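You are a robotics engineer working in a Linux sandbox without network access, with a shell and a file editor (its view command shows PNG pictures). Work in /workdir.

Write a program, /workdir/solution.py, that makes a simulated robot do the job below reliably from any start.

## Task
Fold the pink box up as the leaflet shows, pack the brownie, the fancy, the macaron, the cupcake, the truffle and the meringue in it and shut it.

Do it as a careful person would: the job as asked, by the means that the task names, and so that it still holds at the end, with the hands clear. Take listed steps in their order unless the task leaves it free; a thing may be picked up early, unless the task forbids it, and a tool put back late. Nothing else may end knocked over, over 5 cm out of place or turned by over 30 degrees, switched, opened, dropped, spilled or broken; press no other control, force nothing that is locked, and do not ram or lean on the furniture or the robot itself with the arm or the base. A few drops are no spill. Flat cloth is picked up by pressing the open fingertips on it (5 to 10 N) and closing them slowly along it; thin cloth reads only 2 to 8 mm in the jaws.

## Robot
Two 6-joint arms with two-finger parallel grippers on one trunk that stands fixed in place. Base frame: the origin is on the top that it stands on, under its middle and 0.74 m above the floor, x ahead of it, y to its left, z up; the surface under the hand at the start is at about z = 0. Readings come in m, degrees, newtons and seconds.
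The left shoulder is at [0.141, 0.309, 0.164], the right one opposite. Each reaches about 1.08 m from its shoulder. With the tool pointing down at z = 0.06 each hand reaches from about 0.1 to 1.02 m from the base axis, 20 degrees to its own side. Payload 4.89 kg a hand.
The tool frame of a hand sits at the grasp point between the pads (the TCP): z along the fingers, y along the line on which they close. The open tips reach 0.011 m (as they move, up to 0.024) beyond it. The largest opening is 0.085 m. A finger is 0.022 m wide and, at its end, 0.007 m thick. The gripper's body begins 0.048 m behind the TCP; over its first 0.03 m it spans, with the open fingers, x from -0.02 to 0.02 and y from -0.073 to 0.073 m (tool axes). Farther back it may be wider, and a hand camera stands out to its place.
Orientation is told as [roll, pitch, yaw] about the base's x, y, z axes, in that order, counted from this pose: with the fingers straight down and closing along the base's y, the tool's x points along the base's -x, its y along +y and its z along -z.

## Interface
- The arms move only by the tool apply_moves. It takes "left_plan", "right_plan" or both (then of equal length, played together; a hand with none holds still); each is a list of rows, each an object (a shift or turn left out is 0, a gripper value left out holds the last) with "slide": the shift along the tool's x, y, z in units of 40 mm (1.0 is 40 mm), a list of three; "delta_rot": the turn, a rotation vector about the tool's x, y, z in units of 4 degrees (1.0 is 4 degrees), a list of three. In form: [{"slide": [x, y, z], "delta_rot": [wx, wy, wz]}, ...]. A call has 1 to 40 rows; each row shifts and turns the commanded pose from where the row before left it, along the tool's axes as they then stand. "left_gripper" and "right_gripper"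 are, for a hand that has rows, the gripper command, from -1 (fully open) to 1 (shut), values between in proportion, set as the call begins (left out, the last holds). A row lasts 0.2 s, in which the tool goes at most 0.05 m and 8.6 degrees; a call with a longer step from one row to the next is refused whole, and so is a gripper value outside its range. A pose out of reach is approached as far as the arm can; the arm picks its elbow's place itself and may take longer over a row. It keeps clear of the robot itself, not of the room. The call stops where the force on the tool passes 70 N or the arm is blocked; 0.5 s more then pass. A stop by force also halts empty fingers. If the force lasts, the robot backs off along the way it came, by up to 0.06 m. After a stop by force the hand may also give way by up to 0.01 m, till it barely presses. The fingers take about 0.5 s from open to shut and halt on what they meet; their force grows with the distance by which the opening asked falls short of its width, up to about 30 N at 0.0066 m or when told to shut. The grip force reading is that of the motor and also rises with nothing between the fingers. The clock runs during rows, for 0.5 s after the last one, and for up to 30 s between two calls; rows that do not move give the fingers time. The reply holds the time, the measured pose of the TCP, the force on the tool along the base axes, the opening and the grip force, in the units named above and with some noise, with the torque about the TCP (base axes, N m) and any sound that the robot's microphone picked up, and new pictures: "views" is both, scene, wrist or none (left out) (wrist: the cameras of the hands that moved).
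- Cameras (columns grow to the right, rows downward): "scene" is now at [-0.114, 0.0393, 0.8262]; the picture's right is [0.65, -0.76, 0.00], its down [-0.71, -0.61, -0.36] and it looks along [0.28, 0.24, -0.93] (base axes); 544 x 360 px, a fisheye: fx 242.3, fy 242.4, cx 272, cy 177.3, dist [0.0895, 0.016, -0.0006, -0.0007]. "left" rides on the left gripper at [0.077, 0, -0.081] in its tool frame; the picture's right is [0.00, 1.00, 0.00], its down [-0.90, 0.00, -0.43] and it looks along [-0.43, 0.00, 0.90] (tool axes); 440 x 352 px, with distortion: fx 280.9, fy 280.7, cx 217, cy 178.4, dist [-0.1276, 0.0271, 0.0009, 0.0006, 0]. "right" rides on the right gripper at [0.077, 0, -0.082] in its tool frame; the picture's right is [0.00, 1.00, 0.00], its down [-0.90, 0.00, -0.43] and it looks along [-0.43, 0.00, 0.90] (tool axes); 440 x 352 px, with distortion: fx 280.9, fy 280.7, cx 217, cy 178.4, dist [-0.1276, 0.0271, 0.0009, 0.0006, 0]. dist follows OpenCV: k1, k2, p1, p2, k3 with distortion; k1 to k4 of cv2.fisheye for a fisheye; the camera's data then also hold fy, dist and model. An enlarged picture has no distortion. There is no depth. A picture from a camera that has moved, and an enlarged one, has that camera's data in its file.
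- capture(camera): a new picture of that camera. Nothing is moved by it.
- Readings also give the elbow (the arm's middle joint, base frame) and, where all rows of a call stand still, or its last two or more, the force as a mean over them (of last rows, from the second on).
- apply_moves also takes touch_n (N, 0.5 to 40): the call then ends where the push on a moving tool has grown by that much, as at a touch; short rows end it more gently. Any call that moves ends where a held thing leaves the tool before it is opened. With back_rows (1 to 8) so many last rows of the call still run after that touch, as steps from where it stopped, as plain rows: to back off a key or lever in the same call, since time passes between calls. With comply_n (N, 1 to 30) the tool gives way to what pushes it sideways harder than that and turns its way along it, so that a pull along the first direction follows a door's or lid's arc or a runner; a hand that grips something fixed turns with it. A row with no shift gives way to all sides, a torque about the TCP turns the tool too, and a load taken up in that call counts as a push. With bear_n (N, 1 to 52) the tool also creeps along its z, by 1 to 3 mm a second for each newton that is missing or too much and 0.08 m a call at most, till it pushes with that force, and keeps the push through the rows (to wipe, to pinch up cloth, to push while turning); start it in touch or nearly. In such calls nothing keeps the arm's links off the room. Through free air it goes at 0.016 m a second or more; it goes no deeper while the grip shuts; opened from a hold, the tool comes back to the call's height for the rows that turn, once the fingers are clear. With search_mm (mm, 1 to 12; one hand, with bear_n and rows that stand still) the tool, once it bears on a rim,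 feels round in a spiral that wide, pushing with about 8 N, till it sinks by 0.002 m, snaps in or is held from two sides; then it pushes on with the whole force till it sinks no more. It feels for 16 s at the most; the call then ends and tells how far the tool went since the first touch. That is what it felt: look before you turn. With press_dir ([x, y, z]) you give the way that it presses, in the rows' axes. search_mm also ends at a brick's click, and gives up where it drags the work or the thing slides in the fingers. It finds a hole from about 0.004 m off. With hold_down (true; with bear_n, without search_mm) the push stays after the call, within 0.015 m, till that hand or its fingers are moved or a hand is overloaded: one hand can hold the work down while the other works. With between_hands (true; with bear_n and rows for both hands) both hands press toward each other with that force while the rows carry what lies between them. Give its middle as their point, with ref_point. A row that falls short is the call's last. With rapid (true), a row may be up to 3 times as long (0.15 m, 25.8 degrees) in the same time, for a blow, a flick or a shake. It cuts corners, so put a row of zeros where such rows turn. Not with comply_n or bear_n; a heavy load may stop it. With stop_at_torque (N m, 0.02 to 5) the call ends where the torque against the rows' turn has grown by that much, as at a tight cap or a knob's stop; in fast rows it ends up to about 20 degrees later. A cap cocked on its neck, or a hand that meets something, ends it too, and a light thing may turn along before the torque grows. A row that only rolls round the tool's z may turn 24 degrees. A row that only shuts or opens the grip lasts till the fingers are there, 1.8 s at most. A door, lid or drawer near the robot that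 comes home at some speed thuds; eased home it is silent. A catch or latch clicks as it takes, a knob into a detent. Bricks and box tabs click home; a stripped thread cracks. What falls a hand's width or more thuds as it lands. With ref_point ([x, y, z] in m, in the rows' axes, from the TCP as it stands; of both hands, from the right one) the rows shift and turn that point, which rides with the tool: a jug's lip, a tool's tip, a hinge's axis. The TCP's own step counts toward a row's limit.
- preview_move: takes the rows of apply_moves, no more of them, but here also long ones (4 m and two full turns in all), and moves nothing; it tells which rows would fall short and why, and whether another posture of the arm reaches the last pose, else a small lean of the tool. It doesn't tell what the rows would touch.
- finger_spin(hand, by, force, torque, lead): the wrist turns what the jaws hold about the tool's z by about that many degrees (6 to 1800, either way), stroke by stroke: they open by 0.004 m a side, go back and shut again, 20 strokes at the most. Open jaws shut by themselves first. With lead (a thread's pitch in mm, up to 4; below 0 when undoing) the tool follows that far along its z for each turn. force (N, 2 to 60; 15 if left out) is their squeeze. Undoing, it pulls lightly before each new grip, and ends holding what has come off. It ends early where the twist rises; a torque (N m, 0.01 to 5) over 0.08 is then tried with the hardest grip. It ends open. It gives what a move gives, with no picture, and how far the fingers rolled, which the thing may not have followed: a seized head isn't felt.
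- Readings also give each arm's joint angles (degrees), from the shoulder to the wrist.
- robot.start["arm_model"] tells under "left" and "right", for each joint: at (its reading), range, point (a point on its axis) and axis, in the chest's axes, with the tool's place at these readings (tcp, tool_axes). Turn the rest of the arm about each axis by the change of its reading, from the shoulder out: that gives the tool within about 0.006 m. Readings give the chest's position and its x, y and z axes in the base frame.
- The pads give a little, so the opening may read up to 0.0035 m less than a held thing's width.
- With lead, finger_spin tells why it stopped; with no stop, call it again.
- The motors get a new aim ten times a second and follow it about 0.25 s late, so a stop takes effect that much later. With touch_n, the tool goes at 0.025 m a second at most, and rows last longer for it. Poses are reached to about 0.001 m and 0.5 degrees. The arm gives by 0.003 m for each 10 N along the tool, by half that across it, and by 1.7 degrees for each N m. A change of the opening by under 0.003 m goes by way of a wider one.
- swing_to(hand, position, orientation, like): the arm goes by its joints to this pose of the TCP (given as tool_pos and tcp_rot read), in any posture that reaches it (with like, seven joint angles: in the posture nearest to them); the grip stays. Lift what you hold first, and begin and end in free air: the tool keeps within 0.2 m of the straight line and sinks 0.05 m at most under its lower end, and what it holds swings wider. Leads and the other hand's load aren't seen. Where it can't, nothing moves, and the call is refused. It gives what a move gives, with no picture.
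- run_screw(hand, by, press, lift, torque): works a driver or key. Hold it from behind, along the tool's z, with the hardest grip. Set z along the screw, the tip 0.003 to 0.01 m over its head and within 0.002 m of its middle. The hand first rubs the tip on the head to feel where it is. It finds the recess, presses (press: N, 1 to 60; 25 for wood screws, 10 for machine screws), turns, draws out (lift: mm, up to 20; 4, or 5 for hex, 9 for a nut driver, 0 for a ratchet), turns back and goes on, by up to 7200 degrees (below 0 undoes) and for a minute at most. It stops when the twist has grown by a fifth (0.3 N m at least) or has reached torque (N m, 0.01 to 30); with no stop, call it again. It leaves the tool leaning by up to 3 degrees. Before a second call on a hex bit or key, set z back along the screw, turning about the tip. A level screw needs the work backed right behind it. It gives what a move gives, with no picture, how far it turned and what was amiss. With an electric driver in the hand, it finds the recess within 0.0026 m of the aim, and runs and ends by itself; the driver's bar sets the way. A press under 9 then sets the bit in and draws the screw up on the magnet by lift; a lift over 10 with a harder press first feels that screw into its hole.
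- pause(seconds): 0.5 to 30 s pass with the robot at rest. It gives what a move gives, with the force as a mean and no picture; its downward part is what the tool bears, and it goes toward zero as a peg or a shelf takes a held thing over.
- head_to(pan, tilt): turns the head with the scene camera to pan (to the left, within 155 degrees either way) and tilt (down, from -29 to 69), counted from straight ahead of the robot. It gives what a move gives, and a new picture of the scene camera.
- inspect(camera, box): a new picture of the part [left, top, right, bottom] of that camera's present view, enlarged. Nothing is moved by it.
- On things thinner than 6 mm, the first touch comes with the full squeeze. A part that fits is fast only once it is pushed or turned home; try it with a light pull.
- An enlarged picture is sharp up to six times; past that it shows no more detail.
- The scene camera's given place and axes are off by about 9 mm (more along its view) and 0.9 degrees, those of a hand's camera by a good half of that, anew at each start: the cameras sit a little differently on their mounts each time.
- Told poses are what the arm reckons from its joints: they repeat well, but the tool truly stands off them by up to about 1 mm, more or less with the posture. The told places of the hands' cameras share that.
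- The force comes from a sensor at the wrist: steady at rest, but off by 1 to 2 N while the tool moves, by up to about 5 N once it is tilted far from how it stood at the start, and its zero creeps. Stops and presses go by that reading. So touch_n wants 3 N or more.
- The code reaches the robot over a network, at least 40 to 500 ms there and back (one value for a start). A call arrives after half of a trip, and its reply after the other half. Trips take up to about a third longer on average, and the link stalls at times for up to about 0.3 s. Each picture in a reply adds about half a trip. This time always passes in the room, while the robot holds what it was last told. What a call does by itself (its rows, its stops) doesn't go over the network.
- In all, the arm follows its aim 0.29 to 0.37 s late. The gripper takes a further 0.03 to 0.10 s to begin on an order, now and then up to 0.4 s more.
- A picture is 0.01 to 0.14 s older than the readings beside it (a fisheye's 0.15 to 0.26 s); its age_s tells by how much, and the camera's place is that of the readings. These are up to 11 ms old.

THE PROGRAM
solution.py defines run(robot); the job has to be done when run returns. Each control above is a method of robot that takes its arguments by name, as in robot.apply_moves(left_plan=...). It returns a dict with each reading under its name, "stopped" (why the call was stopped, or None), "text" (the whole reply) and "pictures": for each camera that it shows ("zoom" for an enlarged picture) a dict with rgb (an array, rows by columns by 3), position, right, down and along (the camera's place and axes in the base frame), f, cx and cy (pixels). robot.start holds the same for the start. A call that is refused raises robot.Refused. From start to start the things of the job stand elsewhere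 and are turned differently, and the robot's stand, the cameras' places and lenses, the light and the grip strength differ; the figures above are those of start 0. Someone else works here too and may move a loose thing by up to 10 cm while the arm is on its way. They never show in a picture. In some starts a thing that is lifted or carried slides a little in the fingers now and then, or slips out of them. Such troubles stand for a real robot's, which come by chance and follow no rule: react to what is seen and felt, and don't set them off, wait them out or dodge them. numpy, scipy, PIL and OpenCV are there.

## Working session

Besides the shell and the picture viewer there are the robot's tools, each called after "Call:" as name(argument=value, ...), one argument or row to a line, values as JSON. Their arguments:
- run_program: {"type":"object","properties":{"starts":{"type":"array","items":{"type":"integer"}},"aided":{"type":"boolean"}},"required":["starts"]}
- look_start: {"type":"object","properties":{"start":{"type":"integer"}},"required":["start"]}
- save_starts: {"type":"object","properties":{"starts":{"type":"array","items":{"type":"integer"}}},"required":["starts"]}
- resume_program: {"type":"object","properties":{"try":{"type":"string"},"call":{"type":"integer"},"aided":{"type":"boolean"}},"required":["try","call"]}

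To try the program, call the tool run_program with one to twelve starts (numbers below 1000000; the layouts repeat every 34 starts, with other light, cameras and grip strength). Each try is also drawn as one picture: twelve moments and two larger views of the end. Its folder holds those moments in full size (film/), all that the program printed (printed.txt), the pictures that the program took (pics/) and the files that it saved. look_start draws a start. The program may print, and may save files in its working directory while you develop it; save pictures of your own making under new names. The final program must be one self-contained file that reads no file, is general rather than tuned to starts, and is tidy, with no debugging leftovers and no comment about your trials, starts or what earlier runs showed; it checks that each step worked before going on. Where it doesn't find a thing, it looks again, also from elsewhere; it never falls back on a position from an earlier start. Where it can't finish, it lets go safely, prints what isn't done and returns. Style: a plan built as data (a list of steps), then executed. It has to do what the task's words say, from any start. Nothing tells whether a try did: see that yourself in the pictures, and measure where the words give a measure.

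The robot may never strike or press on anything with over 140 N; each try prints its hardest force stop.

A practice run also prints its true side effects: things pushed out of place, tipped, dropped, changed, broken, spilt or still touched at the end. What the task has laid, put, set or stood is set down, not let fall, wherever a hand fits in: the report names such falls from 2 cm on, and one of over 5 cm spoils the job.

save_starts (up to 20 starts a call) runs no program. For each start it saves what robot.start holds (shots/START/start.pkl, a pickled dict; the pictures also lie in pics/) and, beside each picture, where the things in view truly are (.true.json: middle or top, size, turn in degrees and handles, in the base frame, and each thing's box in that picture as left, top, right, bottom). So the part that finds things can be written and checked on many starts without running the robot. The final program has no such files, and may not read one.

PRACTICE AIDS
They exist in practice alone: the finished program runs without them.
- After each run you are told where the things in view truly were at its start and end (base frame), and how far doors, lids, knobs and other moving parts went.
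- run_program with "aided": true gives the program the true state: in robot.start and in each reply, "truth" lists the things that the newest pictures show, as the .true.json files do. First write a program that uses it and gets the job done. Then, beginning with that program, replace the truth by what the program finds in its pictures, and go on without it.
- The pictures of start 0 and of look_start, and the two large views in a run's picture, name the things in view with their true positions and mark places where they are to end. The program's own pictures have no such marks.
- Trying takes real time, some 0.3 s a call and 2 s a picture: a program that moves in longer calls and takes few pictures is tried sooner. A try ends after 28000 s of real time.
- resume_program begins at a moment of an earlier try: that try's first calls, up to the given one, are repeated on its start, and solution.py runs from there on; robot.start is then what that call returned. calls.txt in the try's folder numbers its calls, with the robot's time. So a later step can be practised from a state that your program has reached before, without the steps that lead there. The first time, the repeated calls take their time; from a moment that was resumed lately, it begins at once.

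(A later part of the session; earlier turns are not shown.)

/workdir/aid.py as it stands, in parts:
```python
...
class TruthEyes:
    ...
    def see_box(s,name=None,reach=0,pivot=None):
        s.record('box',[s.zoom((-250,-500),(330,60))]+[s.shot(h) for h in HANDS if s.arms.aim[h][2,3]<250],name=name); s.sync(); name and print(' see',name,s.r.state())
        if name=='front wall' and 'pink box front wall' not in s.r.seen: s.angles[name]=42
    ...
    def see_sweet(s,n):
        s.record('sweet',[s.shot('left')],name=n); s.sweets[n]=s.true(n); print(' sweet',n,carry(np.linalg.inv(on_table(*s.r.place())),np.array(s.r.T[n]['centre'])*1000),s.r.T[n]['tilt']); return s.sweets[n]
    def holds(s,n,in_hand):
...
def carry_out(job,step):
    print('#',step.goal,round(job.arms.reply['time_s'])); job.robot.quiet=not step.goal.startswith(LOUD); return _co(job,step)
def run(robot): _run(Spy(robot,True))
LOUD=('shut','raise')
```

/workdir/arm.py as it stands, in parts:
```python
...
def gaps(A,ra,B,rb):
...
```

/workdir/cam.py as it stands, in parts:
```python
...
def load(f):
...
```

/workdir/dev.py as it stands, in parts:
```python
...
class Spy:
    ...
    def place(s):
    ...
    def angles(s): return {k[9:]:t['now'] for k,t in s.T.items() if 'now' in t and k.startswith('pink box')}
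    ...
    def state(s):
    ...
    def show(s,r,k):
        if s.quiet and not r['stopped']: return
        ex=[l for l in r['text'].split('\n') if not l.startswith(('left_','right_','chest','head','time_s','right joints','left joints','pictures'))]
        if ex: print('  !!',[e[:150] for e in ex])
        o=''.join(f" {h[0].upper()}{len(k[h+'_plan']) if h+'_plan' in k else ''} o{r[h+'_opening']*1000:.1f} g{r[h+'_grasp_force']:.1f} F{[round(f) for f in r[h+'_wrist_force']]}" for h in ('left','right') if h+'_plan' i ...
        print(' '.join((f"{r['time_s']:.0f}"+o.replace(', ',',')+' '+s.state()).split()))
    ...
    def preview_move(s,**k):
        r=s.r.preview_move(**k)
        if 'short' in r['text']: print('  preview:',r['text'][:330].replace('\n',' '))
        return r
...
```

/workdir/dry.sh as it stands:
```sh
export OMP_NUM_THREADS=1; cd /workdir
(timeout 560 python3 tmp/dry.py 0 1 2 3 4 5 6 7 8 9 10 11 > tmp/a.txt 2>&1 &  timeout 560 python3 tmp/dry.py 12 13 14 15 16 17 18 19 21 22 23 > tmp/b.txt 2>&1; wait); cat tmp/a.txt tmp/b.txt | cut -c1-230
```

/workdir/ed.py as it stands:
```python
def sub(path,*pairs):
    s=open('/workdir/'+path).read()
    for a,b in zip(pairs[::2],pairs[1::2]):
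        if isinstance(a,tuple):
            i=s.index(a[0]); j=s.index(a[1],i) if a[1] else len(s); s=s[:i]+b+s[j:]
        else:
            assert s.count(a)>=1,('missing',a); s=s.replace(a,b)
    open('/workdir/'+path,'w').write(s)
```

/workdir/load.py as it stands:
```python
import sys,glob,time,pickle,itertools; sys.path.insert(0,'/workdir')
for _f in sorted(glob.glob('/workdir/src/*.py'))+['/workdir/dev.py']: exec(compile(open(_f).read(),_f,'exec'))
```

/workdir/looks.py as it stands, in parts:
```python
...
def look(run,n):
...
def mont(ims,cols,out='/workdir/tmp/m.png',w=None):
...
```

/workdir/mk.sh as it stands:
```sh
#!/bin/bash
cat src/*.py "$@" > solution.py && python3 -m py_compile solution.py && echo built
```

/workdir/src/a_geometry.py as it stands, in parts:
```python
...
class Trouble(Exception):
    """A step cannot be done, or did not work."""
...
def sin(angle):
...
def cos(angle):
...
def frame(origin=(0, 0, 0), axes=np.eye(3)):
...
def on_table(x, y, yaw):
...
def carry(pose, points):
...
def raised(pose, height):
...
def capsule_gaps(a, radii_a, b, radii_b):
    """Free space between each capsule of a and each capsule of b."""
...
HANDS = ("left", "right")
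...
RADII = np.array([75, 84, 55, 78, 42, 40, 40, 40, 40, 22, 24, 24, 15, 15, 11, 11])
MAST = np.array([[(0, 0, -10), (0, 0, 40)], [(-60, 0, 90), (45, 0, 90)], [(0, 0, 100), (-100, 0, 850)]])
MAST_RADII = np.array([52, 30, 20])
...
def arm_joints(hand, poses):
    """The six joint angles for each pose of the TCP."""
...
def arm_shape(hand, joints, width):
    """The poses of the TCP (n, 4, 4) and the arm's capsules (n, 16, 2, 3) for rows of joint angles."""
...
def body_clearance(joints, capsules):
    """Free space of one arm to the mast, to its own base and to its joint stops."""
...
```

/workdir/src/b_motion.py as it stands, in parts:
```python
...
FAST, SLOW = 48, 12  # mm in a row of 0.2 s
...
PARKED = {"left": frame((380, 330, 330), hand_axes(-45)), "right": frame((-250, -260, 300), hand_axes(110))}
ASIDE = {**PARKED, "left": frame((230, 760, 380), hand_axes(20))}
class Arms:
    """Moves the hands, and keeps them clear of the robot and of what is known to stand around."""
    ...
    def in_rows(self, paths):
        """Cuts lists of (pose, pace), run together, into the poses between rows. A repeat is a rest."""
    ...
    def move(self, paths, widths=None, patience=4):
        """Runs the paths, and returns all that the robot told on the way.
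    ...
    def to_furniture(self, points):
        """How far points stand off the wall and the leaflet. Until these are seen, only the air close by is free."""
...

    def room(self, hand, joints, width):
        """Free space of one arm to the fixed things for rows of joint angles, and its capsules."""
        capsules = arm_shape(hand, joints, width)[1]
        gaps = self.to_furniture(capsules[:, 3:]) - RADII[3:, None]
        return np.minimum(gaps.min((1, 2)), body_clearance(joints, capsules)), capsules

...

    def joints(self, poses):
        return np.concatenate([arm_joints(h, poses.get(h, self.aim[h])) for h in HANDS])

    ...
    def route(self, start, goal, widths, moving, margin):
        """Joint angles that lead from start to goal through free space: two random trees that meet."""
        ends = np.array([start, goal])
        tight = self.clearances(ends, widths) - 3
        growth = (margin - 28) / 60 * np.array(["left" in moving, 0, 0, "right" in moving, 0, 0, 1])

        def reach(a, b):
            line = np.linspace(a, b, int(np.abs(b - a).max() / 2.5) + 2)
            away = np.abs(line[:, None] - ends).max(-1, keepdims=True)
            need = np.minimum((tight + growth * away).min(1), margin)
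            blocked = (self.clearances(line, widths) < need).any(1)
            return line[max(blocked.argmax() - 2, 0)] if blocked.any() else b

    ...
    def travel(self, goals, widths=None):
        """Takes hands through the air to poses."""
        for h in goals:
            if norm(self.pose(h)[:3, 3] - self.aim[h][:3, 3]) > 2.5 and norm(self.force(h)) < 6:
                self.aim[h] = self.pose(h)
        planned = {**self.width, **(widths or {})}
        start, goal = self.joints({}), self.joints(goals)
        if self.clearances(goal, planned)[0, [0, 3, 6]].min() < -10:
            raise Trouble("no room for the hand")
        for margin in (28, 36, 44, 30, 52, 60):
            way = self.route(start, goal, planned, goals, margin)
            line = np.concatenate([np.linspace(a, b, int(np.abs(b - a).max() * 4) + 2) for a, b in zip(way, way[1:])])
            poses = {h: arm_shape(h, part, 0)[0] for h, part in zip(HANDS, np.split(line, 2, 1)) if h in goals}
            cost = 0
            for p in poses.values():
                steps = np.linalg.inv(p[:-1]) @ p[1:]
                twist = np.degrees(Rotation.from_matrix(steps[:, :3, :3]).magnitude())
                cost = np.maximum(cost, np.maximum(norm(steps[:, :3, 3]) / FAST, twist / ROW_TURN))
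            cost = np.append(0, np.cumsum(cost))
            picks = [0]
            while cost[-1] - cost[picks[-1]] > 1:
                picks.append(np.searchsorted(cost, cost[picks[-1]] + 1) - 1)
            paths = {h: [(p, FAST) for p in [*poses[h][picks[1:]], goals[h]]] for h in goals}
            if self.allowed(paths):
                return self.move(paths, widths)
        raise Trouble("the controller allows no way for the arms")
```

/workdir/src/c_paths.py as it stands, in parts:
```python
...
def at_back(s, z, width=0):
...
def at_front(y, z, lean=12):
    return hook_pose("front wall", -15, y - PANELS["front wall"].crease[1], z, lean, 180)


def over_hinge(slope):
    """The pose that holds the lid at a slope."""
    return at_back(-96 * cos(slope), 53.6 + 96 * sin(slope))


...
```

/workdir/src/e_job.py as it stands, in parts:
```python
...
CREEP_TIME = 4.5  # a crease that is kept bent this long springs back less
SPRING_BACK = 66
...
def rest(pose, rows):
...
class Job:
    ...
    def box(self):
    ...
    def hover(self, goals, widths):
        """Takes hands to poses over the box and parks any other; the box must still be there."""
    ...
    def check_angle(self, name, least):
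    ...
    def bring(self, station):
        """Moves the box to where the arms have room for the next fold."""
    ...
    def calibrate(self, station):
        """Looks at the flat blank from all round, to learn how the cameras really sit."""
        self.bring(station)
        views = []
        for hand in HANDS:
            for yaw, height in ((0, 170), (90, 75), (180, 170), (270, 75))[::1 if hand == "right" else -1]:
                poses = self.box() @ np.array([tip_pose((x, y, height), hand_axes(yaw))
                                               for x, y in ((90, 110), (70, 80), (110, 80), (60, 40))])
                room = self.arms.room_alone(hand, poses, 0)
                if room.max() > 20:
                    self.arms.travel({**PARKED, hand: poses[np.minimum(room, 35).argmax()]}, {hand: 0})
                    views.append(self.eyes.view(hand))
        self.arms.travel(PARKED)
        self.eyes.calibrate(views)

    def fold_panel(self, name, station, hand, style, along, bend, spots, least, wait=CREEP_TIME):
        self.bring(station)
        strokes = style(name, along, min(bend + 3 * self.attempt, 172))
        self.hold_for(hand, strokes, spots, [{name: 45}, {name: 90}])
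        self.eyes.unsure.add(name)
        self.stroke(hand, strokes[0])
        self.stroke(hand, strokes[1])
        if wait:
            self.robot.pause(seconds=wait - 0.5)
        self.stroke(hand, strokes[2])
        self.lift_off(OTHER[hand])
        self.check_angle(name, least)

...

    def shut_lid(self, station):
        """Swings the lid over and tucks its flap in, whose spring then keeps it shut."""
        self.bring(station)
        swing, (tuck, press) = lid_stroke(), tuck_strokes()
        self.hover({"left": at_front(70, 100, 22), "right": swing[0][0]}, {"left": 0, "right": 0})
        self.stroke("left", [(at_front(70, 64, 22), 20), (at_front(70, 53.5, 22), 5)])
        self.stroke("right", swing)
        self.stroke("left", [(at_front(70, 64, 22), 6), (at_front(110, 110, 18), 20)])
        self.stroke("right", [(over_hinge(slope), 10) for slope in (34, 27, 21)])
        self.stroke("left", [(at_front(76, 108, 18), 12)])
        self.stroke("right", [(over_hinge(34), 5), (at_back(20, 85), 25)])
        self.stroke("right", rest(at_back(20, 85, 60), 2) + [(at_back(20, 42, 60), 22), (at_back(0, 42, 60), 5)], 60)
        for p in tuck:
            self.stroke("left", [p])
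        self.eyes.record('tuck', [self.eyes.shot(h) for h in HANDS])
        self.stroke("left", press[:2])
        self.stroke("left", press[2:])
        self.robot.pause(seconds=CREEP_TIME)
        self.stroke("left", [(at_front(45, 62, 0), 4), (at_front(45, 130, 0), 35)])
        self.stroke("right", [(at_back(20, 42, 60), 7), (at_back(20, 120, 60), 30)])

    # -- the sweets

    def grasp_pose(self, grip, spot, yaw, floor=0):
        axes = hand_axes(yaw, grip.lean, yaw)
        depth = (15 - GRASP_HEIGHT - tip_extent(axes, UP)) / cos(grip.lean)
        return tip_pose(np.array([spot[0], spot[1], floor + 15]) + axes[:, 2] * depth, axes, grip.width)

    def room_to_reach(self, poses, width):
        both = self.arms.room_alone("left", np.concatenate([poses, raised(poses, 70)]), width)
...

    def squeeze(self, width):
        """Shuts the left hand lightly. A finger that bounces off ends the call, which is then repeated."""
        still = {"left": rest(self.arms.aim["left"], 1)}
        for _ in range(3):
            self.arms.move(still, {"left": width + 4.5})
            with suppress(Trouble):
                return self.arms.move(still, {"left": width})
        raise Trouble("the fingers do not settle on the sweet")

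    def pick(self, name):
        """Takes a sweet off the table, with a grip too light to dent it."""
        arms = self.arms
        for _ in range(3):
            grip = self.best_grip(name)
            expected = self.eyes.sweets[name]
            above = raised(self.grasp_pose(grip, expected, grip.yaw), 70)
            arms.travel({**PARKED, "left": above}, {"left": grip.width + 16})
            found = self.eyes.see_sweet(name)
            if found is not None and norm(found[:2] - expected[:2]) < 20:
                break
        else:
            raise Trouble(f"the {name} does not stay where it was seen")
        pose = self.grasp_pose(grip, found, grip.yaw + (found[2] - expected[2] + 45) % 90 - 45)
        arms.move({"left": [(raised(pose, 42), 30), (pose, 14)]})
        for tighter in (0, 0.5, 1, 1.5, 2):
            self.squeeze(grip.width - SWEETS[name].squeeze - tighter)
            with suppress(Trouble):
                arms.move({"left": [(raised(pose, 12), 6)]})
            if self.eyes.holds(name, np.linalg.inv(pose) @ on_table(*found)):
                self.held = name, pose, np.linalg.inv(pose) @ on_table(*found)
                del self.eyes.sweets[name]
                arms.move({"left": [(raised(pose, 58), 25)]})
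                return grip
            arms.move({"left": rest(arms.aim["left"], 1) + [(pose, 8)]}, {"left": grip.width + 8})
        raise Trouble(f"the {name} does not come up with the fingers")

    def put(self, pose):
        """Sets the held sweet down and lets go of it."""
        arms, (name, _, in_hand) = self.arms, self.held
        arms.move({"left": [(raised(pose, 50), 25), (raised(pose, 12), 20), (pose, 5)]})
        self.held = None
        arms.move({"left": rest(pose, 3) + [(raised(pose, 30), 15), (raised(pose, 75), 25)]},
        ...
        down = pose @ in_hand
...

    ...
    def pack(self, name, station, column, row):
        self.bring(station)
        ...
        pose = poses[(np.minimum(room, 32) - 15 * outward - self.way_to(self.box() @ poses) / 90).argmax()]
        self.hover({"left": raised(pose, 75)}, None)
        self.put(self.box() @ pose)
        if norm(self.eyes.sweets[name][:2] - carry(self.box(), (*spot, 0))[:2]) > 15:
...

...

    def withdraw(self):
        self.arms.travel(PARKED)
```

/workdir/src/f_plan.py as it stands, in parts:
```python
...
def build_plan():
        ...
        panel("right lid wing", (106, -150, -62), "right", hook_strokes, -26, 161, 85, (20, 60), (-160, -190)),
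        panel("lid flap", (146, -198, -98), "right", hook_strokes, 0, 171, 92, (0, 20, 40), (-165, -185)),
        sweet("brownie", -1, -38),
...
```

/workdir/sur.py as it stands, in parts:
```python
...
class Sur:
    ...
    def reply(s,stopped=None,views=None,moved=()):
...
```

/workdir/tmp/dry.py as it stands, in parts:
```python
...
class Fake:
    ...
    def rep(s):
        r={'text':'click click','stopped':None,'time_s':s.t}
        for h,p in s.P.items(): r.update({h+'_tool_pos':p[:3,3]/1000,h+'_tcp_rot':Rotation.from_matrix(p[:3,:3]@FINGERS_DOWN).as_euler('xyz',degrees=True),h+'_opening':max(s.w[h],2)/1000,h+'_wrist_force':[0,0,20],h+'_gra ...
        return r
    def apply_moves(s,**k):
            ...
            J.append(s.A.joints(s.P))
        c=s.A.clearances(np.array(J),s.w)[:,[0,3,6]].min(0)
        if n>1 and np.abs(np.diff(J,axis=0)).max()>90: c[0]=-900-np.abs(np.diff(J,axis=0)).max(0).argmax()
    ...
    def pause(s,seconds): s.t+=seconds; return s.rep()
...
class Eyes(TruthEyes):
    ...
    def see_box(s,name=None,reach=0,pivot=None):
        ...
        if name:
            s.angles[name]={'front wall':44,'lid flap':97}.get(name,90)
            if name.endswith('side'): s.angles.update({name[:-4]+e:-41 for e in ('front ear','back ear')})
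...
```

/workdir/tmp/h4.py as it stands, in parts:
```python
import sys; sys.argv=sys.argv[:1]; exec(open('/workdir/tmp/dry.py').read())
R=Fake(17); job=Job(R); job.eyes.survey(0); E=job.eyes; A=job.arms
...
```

```bash
cd /workdir && export OMP_NUM_THREADS=1 && cat > tmp/r1.py <<'E'
exec(open('/workdir/load.py').read())
for n,bad in ((1,[13,13,0]),(3,[13,14,15,15,14,13])):
    class R: start=pickle.load(open(f'/workdir/shots/{n}/start.pkl','rb'))
    A=Arms(R); A.aim={h:raised(p,max(370-p[2,3],0)) for h,p in A.aim.items()}; it=iter(bad); print(n,R.start['head pan, tilt'])
    def allowed(paths):
        k=next(it); P=A.in_rows(paths)['right']; J=arm_joints('right',P); C=arm_shape('right',J,85)[1]
        mast=capsule_gaps(C[:,2:],RADII[2:],MAST,MAST_RADII); own=capsule_gaps(C[:,5:],RADII[5:],C[:,:4],RADII[:4])
        for i in ([k-1,k] if k else [mast.min((1,2)).argmin()]): print(k,i,P[i][:3,3].round(),J[i].round(),'mast',mast[i].min().round(),np.unravel_index(mast[i].argmin(),mast[i].shape)[0]+2,'own',own[i].min().round())
        return not k
    A.allowed=allowed; A.move=lambda *a:0
    try: A.travel(ASIDE,{'left':0,'right':0})
    except Trouble: pass
E
python3 tmp/r1.py | tr -s ' '
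```

```text
1 [26.6, 59.5]
13 12 [ 40. 66. 299.] [ 76. -3. 100. 97. 90. 22.] mast -16.0 11 own 264.0
13 13 [ -4. 49. 301.] [ 81. -5. 101. 96. 90. 22.] mast -23.0 11 own 264.0
13 12 [ 59. 54. 410.] [ 71. -10. 93. 91. 85. -4.] mast 43.0 12 own 264.0
13 13 [ 15. 41. 401.] [ 76. -11. 95. 91. 85. -2.] mast 7.0 12 own 264.0
0 13 [-12. -45. 334.] [ 87. -15. 104. 86. 99. 25.] mast -37.0 6 own 264.0
3 [32.1, 61.9]
13 12 [ 34. 37. 313.] [ 77. -6. 100. 92. 91. 17.] mast -5.0 11 own 264.0
13 13 [ 29. 3. 295.] [ 79. -7. 103. 90. 95. 13.] mast -6.0 14 own 264.0
14 13 [-11. -17. 295.] [ 81. -11. 107. 90. 89. -0.] mast -32.0 9 own 264.0
14 14 [-48. -44. 291.] [ 86. -14. 109. 90. 89. -3.] mast -41.0 6 own 262.0
15 14 [-30. 5. 413.] [ 81. -24. 108. 107. 85. 32.] mast -28.0 9 own 264.0
15 15 [-70. -14. 398.] [ 87. -24. 108. 105. 85. 30.] mast -24.0 10 own 264.0
15 14 [-49. -18. 294.] [ 85. -14. 110. 98. 88. 16.] mast -38.0 8 own 263.0
15 15 [-88. -45. 293.] [ 91. -16. 112. 97. 88. 16.] mast -14.0 6 own 259.0
14 13 [ -2. -57. 291.] [ 81. -15. 109. 87. 93. -14.] mast -15.0 10 own 256.0
14 14 [-36. -82. 288.] [ 86. -17. 111. 86. 94. -15.] mast -22.0 6 own 245.0
13 12 [ 60. -43. 457.] [ 76. -23. 96. 87. 99. 33.] mast 26.0 12 own 264.0
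13 13 [ 16. -47. 440.] [ 82. -23. 98. 87. 98. 32.] mast -19.0 12 own 264.0
```

```bash
cd /workdir && export OMP_NUM_THREADS=1 && python3 - <<'E'
from ed import sub
sub('src/b_motion.py',("    def room(self","    def joints("),'''    def gaps(self, hand, joints, width):
        """Free space of one arm to the furniture and to the robot for rows of joint angles, and its capsules."""
        capsules = arm_shape(hand, joints, width)[1]
        furniture = self.to_furniture(capsules[:, 3:]) - RADII[3:, None]
        return furniture.min((1, 2)), body_clearance(joints, capsules), capsules

    def room(self, hand, joints, width):
        furniture, body, capsules = self.gaps(hand, joints, width)
        return np.minimum(furniture, body), capsules

    def clearances(self, joints, widths):
        """Free space for rows of twelve joint angles: five columns for hard things, four for table and box."""
        hard, low, shapes = [], [], []
        for h, part in zip(HANDS, np.split(np.atleast_2d(joints), 2, 1)):
            *gaps, capsules = self.gaps(h, part, widths[h])
            shapes.append(capsules)
            hard += gaps
            low += [(capsules[:, 5:, :, 2] - RADII[5:, None]).min((1, 2)) - 50,
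                    capsule_gaps(capsules[:, 5:], RADII[5:], self.edges, 0).min((1, 2), initial=99)]
        return np.stack(hard + [capsule_gaps(shapes[0], RADII, shapes[1], RADII).min((1, 2))] + low, 1)

''',
'np.array(["left" in moving, 0, 0, "right" in moving, 0, 0, 1])','np.repeat(["left" in moving, "right" in moving, 1, 0], (2, 2, 1, 4))',
"self.clearances(goal, planned)[0, [0, 3, 6]].min()","self.clearances(goal, planned)[0, :5].min()")
sub('tmp/dry.py',"c=s.A.clearances(np.array(J),s.w)[:,[0,3,6]].min(0)","c=s.A.clearances(np.array(J),s.w).min(0); c=np.array([c[:2].min(),c[2:4].min(),c[4]])","'lid flap':97","'lid flap':50")
sub('src/e_job.py',"along, bend, spots, least, wait=CREEP_TIME):","along, bend, spots, least):",
"if wait:\n            self.robot.pause(seconds=wait - 0.5)","if bend > 90 + SPRING_BACK:\n            self.robot.pause(seconds=CREEP_TIME - 0.5)")
sub('src/f_plan.py',"hook_strokes, 0, 171, 92,","hook_strokes, 0, 103, 38,")
from looks import *
import glob
print(sorted(f.split('/')[1] for f in glob.glob('runs/*/look001.pkl')))
ims=[p['rgb'] for r in ('046_start0','047_start8','055_start1') for p in look(r,1)['pics']]; print(len(ims)); mont(ims[-8:],4,w=450)
E
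```

```text
['046_start12', '046_start17', '046_start3', '047_start12', '047_start17', '047_start8', '048_start12', '048_start17', '048_start8', '048_start9', '049_start12', '049_start17', '050_start12', '052_start12', '053_start12', '055_start1']Traceback (most recent call last):
  File "<stdin>", line 33, in <module>
  File "/workdir/looks.py", line 3, in look
    d=pickle.load(open(glob.glob(f'/workdir/runs/{run}/look{n:03d}.pkl')[0],'rb'))
                       ~~~~~~~~~~~~~~~~~~~~~~~~~~~~~~~~~~~~~~~~~~~~~~~~~^^^
IndexError: list index out of range
```

View /workdir/tmp/m.png

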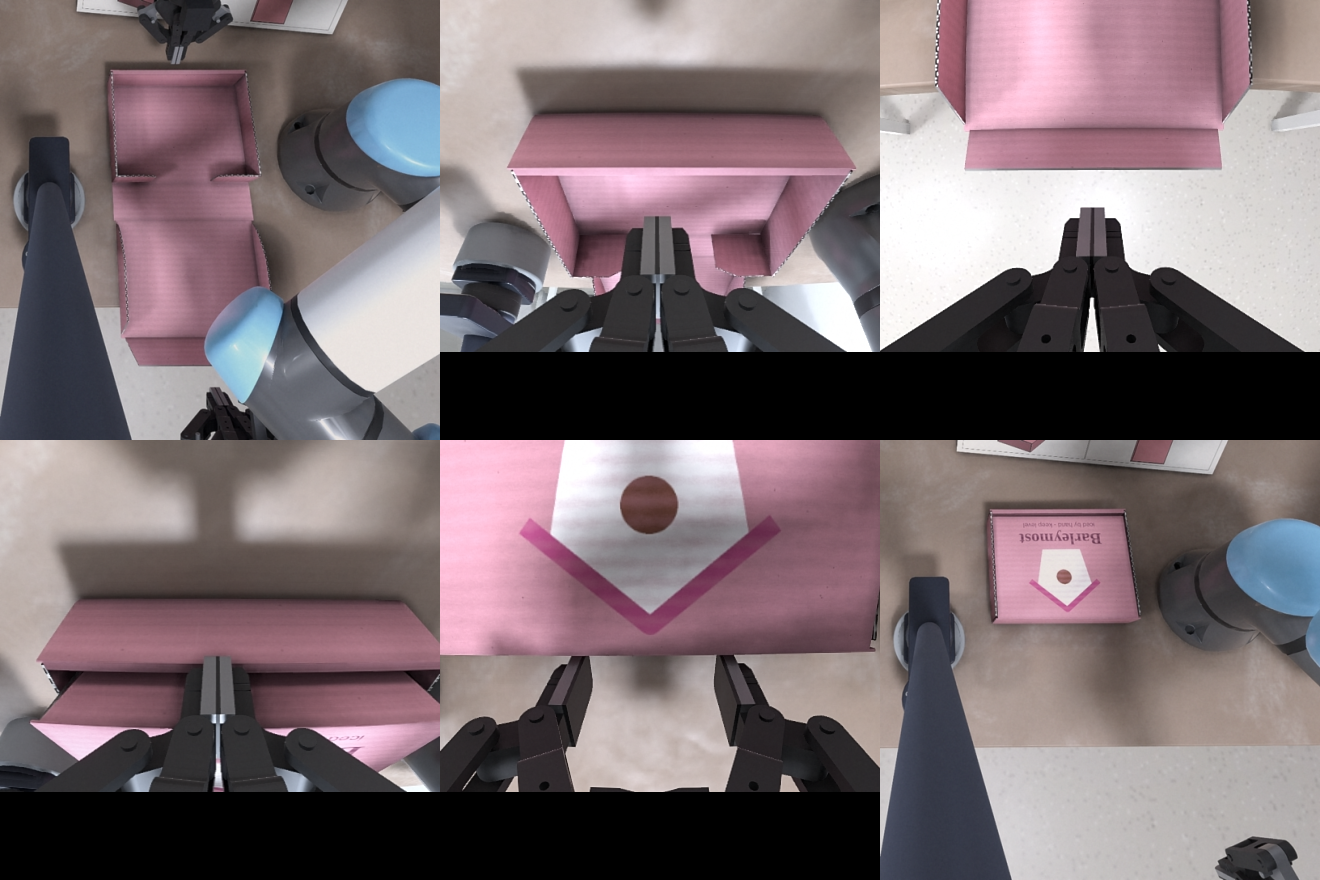

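```bash
cd /workdir && export OMP_NUM_THREADS=1 && python3 - <<'E'
from ed import sub
sub('src/c_paths.py',("def over_hinge(",None),'''def over_hinge(first, last):
    """Pushes the lid down from one slope to another."""
    return [(at_back(-96 * cos(slope), 53.6 + 96 * sin(slope)), 12)
            for slope in np.linspace(first, last, int(abs(first - last) / 7) + 2)]


def lid_stroke():
    """Swings the lid up from below, and over till its wings are between the sides."""
    return ([(at_back(246, 75), FAST), (at_back(246, -25), 25), (at_back(193, -25), 12)]
            + [(at_back(r * cos(a), r * sin(a)), 28) for a, r in np.linspace((0, 190), (90, 150), 10)]
            + over_hinge(83, 41))


def tuck_strokes():
    """Hand, stroke and opening: the right hand backs the box, the left one steers the flap in."""
    wide = 60
    return [
        ("right", over_hinge(41, 21), 0),
        ("left", [(at_front(76, 108, 18), 12)], 0),
        ("right", over_hinge(21, 34) + [(at_back(20, 85), 25)], 0),
        ("right", [(at_back(20, 85, wide), 12)] * 2 + [(at_back(20, 42, wide), 22), (at_back(0, 42, wide), 5)], wide),
        ("left", [(at_front(y, z), 5) for y, z in ((83, 99), (74, 90), (64, 82), (64, 82), (65, 70), (66, 58.5))], 0),
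        ("left", [(at_front(84, 62), 7), (at_front(84, 102), 25), (at_front(45, 102), 25),
                  (at_front(45, 80, 4), 12), (at_front(45, 52.5, 0), 5)], 0),
    ]


''')
sub('src/e_job.py',("    def shut_lid(self, station):","    # -- the sweets"),'''    def shut_lid(self, station):
        """Swings the lid over and tucks its flap in, whose spring then keeps it shut."""
        shut, ready = {"left": 0, "right": 0}, at_front(110, 110, 18)
        if self.eyes.angles.get("back wall", 0) < 20:
            self.bring(station)
            swing = lid_stroke()
            self.hover({"left": at_front(70, 100, 22), "right": swing[0][0]}, shut)
            self.stroke("left", [(at_front(70, 64, 22), 20), (at_front(70, 53.5, 22), 5)])
            self.eyes.unsure |= {"back wall", "lid"}
            self.stroke("right", swing)
            self.stroke("left", [(at_front(70, 64, 22), 6), (ready, 20)])
        else:
            self.hover({"left": frame((0, 25, 0)) @ ready, "right": at_back(90, 150)}, shut)
            self.stroke("right", [(at_back(90, 110), 20)] + over_hinge(90, 41))
            self.stroke("left", [(ready, 12)])
        for hand, stroke, width in tuck_strokes():
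            self.stroke(hand, stroke, width)
        self.robot.pause(seconds=CREEP_TIME)
        self.stroke("left", [(at_front(45, 62, 0), 4), (at_front(70, 130), 35)])
        self.stroke("right", [(at_back(20, 46), 7), (at_back(10, 130), 30)])
        self.eyes.angles.update({"back wall": 88, "lid": 92, "lid flap": 86})
        self.check_shut()

    def check_shut(self):
        self.check_angle("lid", 87)

''',
("    def squeeze(self","    def pick("),'''    def squeeze(self, width):
        """Shuts the left hand lightly, in two steps so that the fingers meet the sweet slowly."""
        for step in (4.5, 0):
            self.arms.move({"left": rest(self.arms.aim["left"], 1)}, {"left": width + step})

''',
'''        self.hover({"left": raised(pose, 75)}, None)
        self.put(''','''        self.hover({"left": raised(pose, 75)}, None)
        self.put(''',
'''        arms.move({"left": [(raised(pose, 50), 25), (raised(pose, 12), 20), (pose, 5)]})''',
'''        if not self.eyes.holds(name, in_hand):
            raise Trouble(f"the {name} has slipped out of the fingers")
        arms.move({"left": [(raised(pose, 50), 25), (raised(pose, 12), 20), (pose, 5)]})''',
"        self.arms.travel(PARKED)\n\n\n" if False else "    def withdraw(self):\n        self.arms.travel(PARKED)","    def withdraw(self):\n        self.arms.travel(PARKED)\n        self.check_shut()")
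sub('aid.py',"LOUD=('shut','raise')","LOUD=('none',)","name and print(' see',name,s.r.state())","name and print(' see',s.r.state())",
"print(' sweet',n,carry(np.linalg.inv(on_table(*s.r.place())),np.array(s.r.T[n]['centre'])*1000),s.r.T[n]['tilt']); ","",
"print('#',step.goal,round(job.arms.reply['time_s'])); ","")
sub('dev.py',"if s.quiet and not r['stopped']: return","if s.quiet and not r['stopped'] and 'heard' not in r['text']: return","r['text'][:330]","re.sub(r'row (\\d+, )+','',r['text'])[:110]","[e[:150] for e in ex]","[e[:70] for e in ex]")
E
bash dry.sh; ./mk.sh dev.py aid.py
```

```text
0 480 12s v8 wall[34,40,35,5]the tabs did not click home.
Could not raise FAILED
1 472 8s v8 wall[24,40,37,27]the tabs did not click home.
Could not raise FAILED
2 472 8s v8 wall[45,40,37,87]the tabs did not click home.
Could not raise FAILED
3 473 9s v8 wall[28,40,37,97]the tabs did not click home.
Could not raise FAILED
4 486 9s v8 folding[17,91,352,33] ASIDE wall[28,31,37,52]the tabs did not click home.
Could not raise FAILED
5 472 8s v8 wall[45,40,37,121]the tabs did not click home.
Could not raise FAILED
6 473 9s v8 wall[28,40,37,55]the tabs did not click home.
Could not raise FAILED
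7 473 8s v8 wall[29,40,37,51]the tabs did not click home.
Could not raise FAILED
8 471 6s v8 wall[24,40,36,24]the tabs did not click home.
Could not raise FAILED
9 472 8s v8 wall[27,40,37,8]the tabs did not click home.
Could not raise FAILED
10 471 5s v8 wall[43,40,37,32]the tabs did not click home.
Could not raise FAILED
11 471 7s v8 wall[29,40,36,65]the tabs did not click home.
Could not raise FAILED
12 471 8s v8 wall[29,40,37,12]the tabs did not click home.
Could not raise FAILED
13 484 9s v8 ASIDE wall[32,40,37,81]the tabs did not click home.
Could not raise FAILED
14 472 12s v8 wall[32,40,37,88]the tabs did not click home.
Could not raise FAILED
15 470 7s v8 wall[28,40,37,82]the tabs did not click home.
Could not raise FAILED
16 471 9s v8 wall[28,40,37,108]the tabs did not click home.
Could not raise FAILED
17 473 8s v8 wall[26,40,37,26]the tabs did not click home.
Could not raise FAILED
18 469 10s v8 wall[25,40,37,38]the tabs did not click home.
Could not raise FAILED
19 471 10s v8 wall[28,40,37,19]the tabs did not click home.
Could not raise FAILED
21 486 9s v8 ASIDE wall[29,40,37,36]the tabs did not click home.
Could not raise FAILED
22 472 6s v8 wall[40,40,37,59]the tabs did not click home.
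Could not raise FAILED
23 486 6s v8 ASIDE wall[36,40,37,60]the tabs did not click home.
Could not raise FAILED
built
```

```bash
cd /workdir && sed -i "s/_grasp_force':3/_grasp_force':0/" tmp/dry.py && bash dry.sh | cut -c1-120
```

```text
0 551 17s v8 lid[39,44,11,72]
1 524 11s v8 lid[65,44,11,106]
2 520 10s v8 lid[87,44,11,110]
3 536 11s v8 lid[91,44,11,124]
4 537 9s v8 folding[17,91,352,33] ASIDE lid[79,44,11,131]
5 519 11s v8 lid[91,44,11,171]
6 528 12s v8 lid[76,44,11,119]
7 525 12s v8 lid[69,44,11,108]
8 526 10s v8 lid[71,44,11,103]
9 530 11s v8 lid[46,44,11,87]
10 518 8s v8 lid[62,44,11,111]
11 526 10s v8 lid[91,44,11,145]
12 530 12s v8 lid[37,44,11,69]
13 535 11s v8 ASIDE lid[91,44,11,160]
14 543 15s v8 lid[91,44,11,167]
15 523 11s v8 lid[91,44,11,161]
16 518 10s v8 lid[91,44,11,161]
17 539 12s v8 lid[55,44,11,98]
18 520 13s v8 lid[76,44,11,117]
19 527 12s v8 lid[60,44,11,98]
21 543 10s v8 ASIDE lid[79,44,11,114]
22 520 9s v8 lid[87,44,11,138]
23 534 10s v8 ASIDE lid[91,44,11,139]
```

```bash
cd /workdir && sed -i 's/hook_pose("front wall", -15, y/hook_pose("front wall", -20, y/; s/    wide = 60/    wide = 70/' src/c_paths.py && ./mk.sh dev.py aid.py
```

```text
built
```

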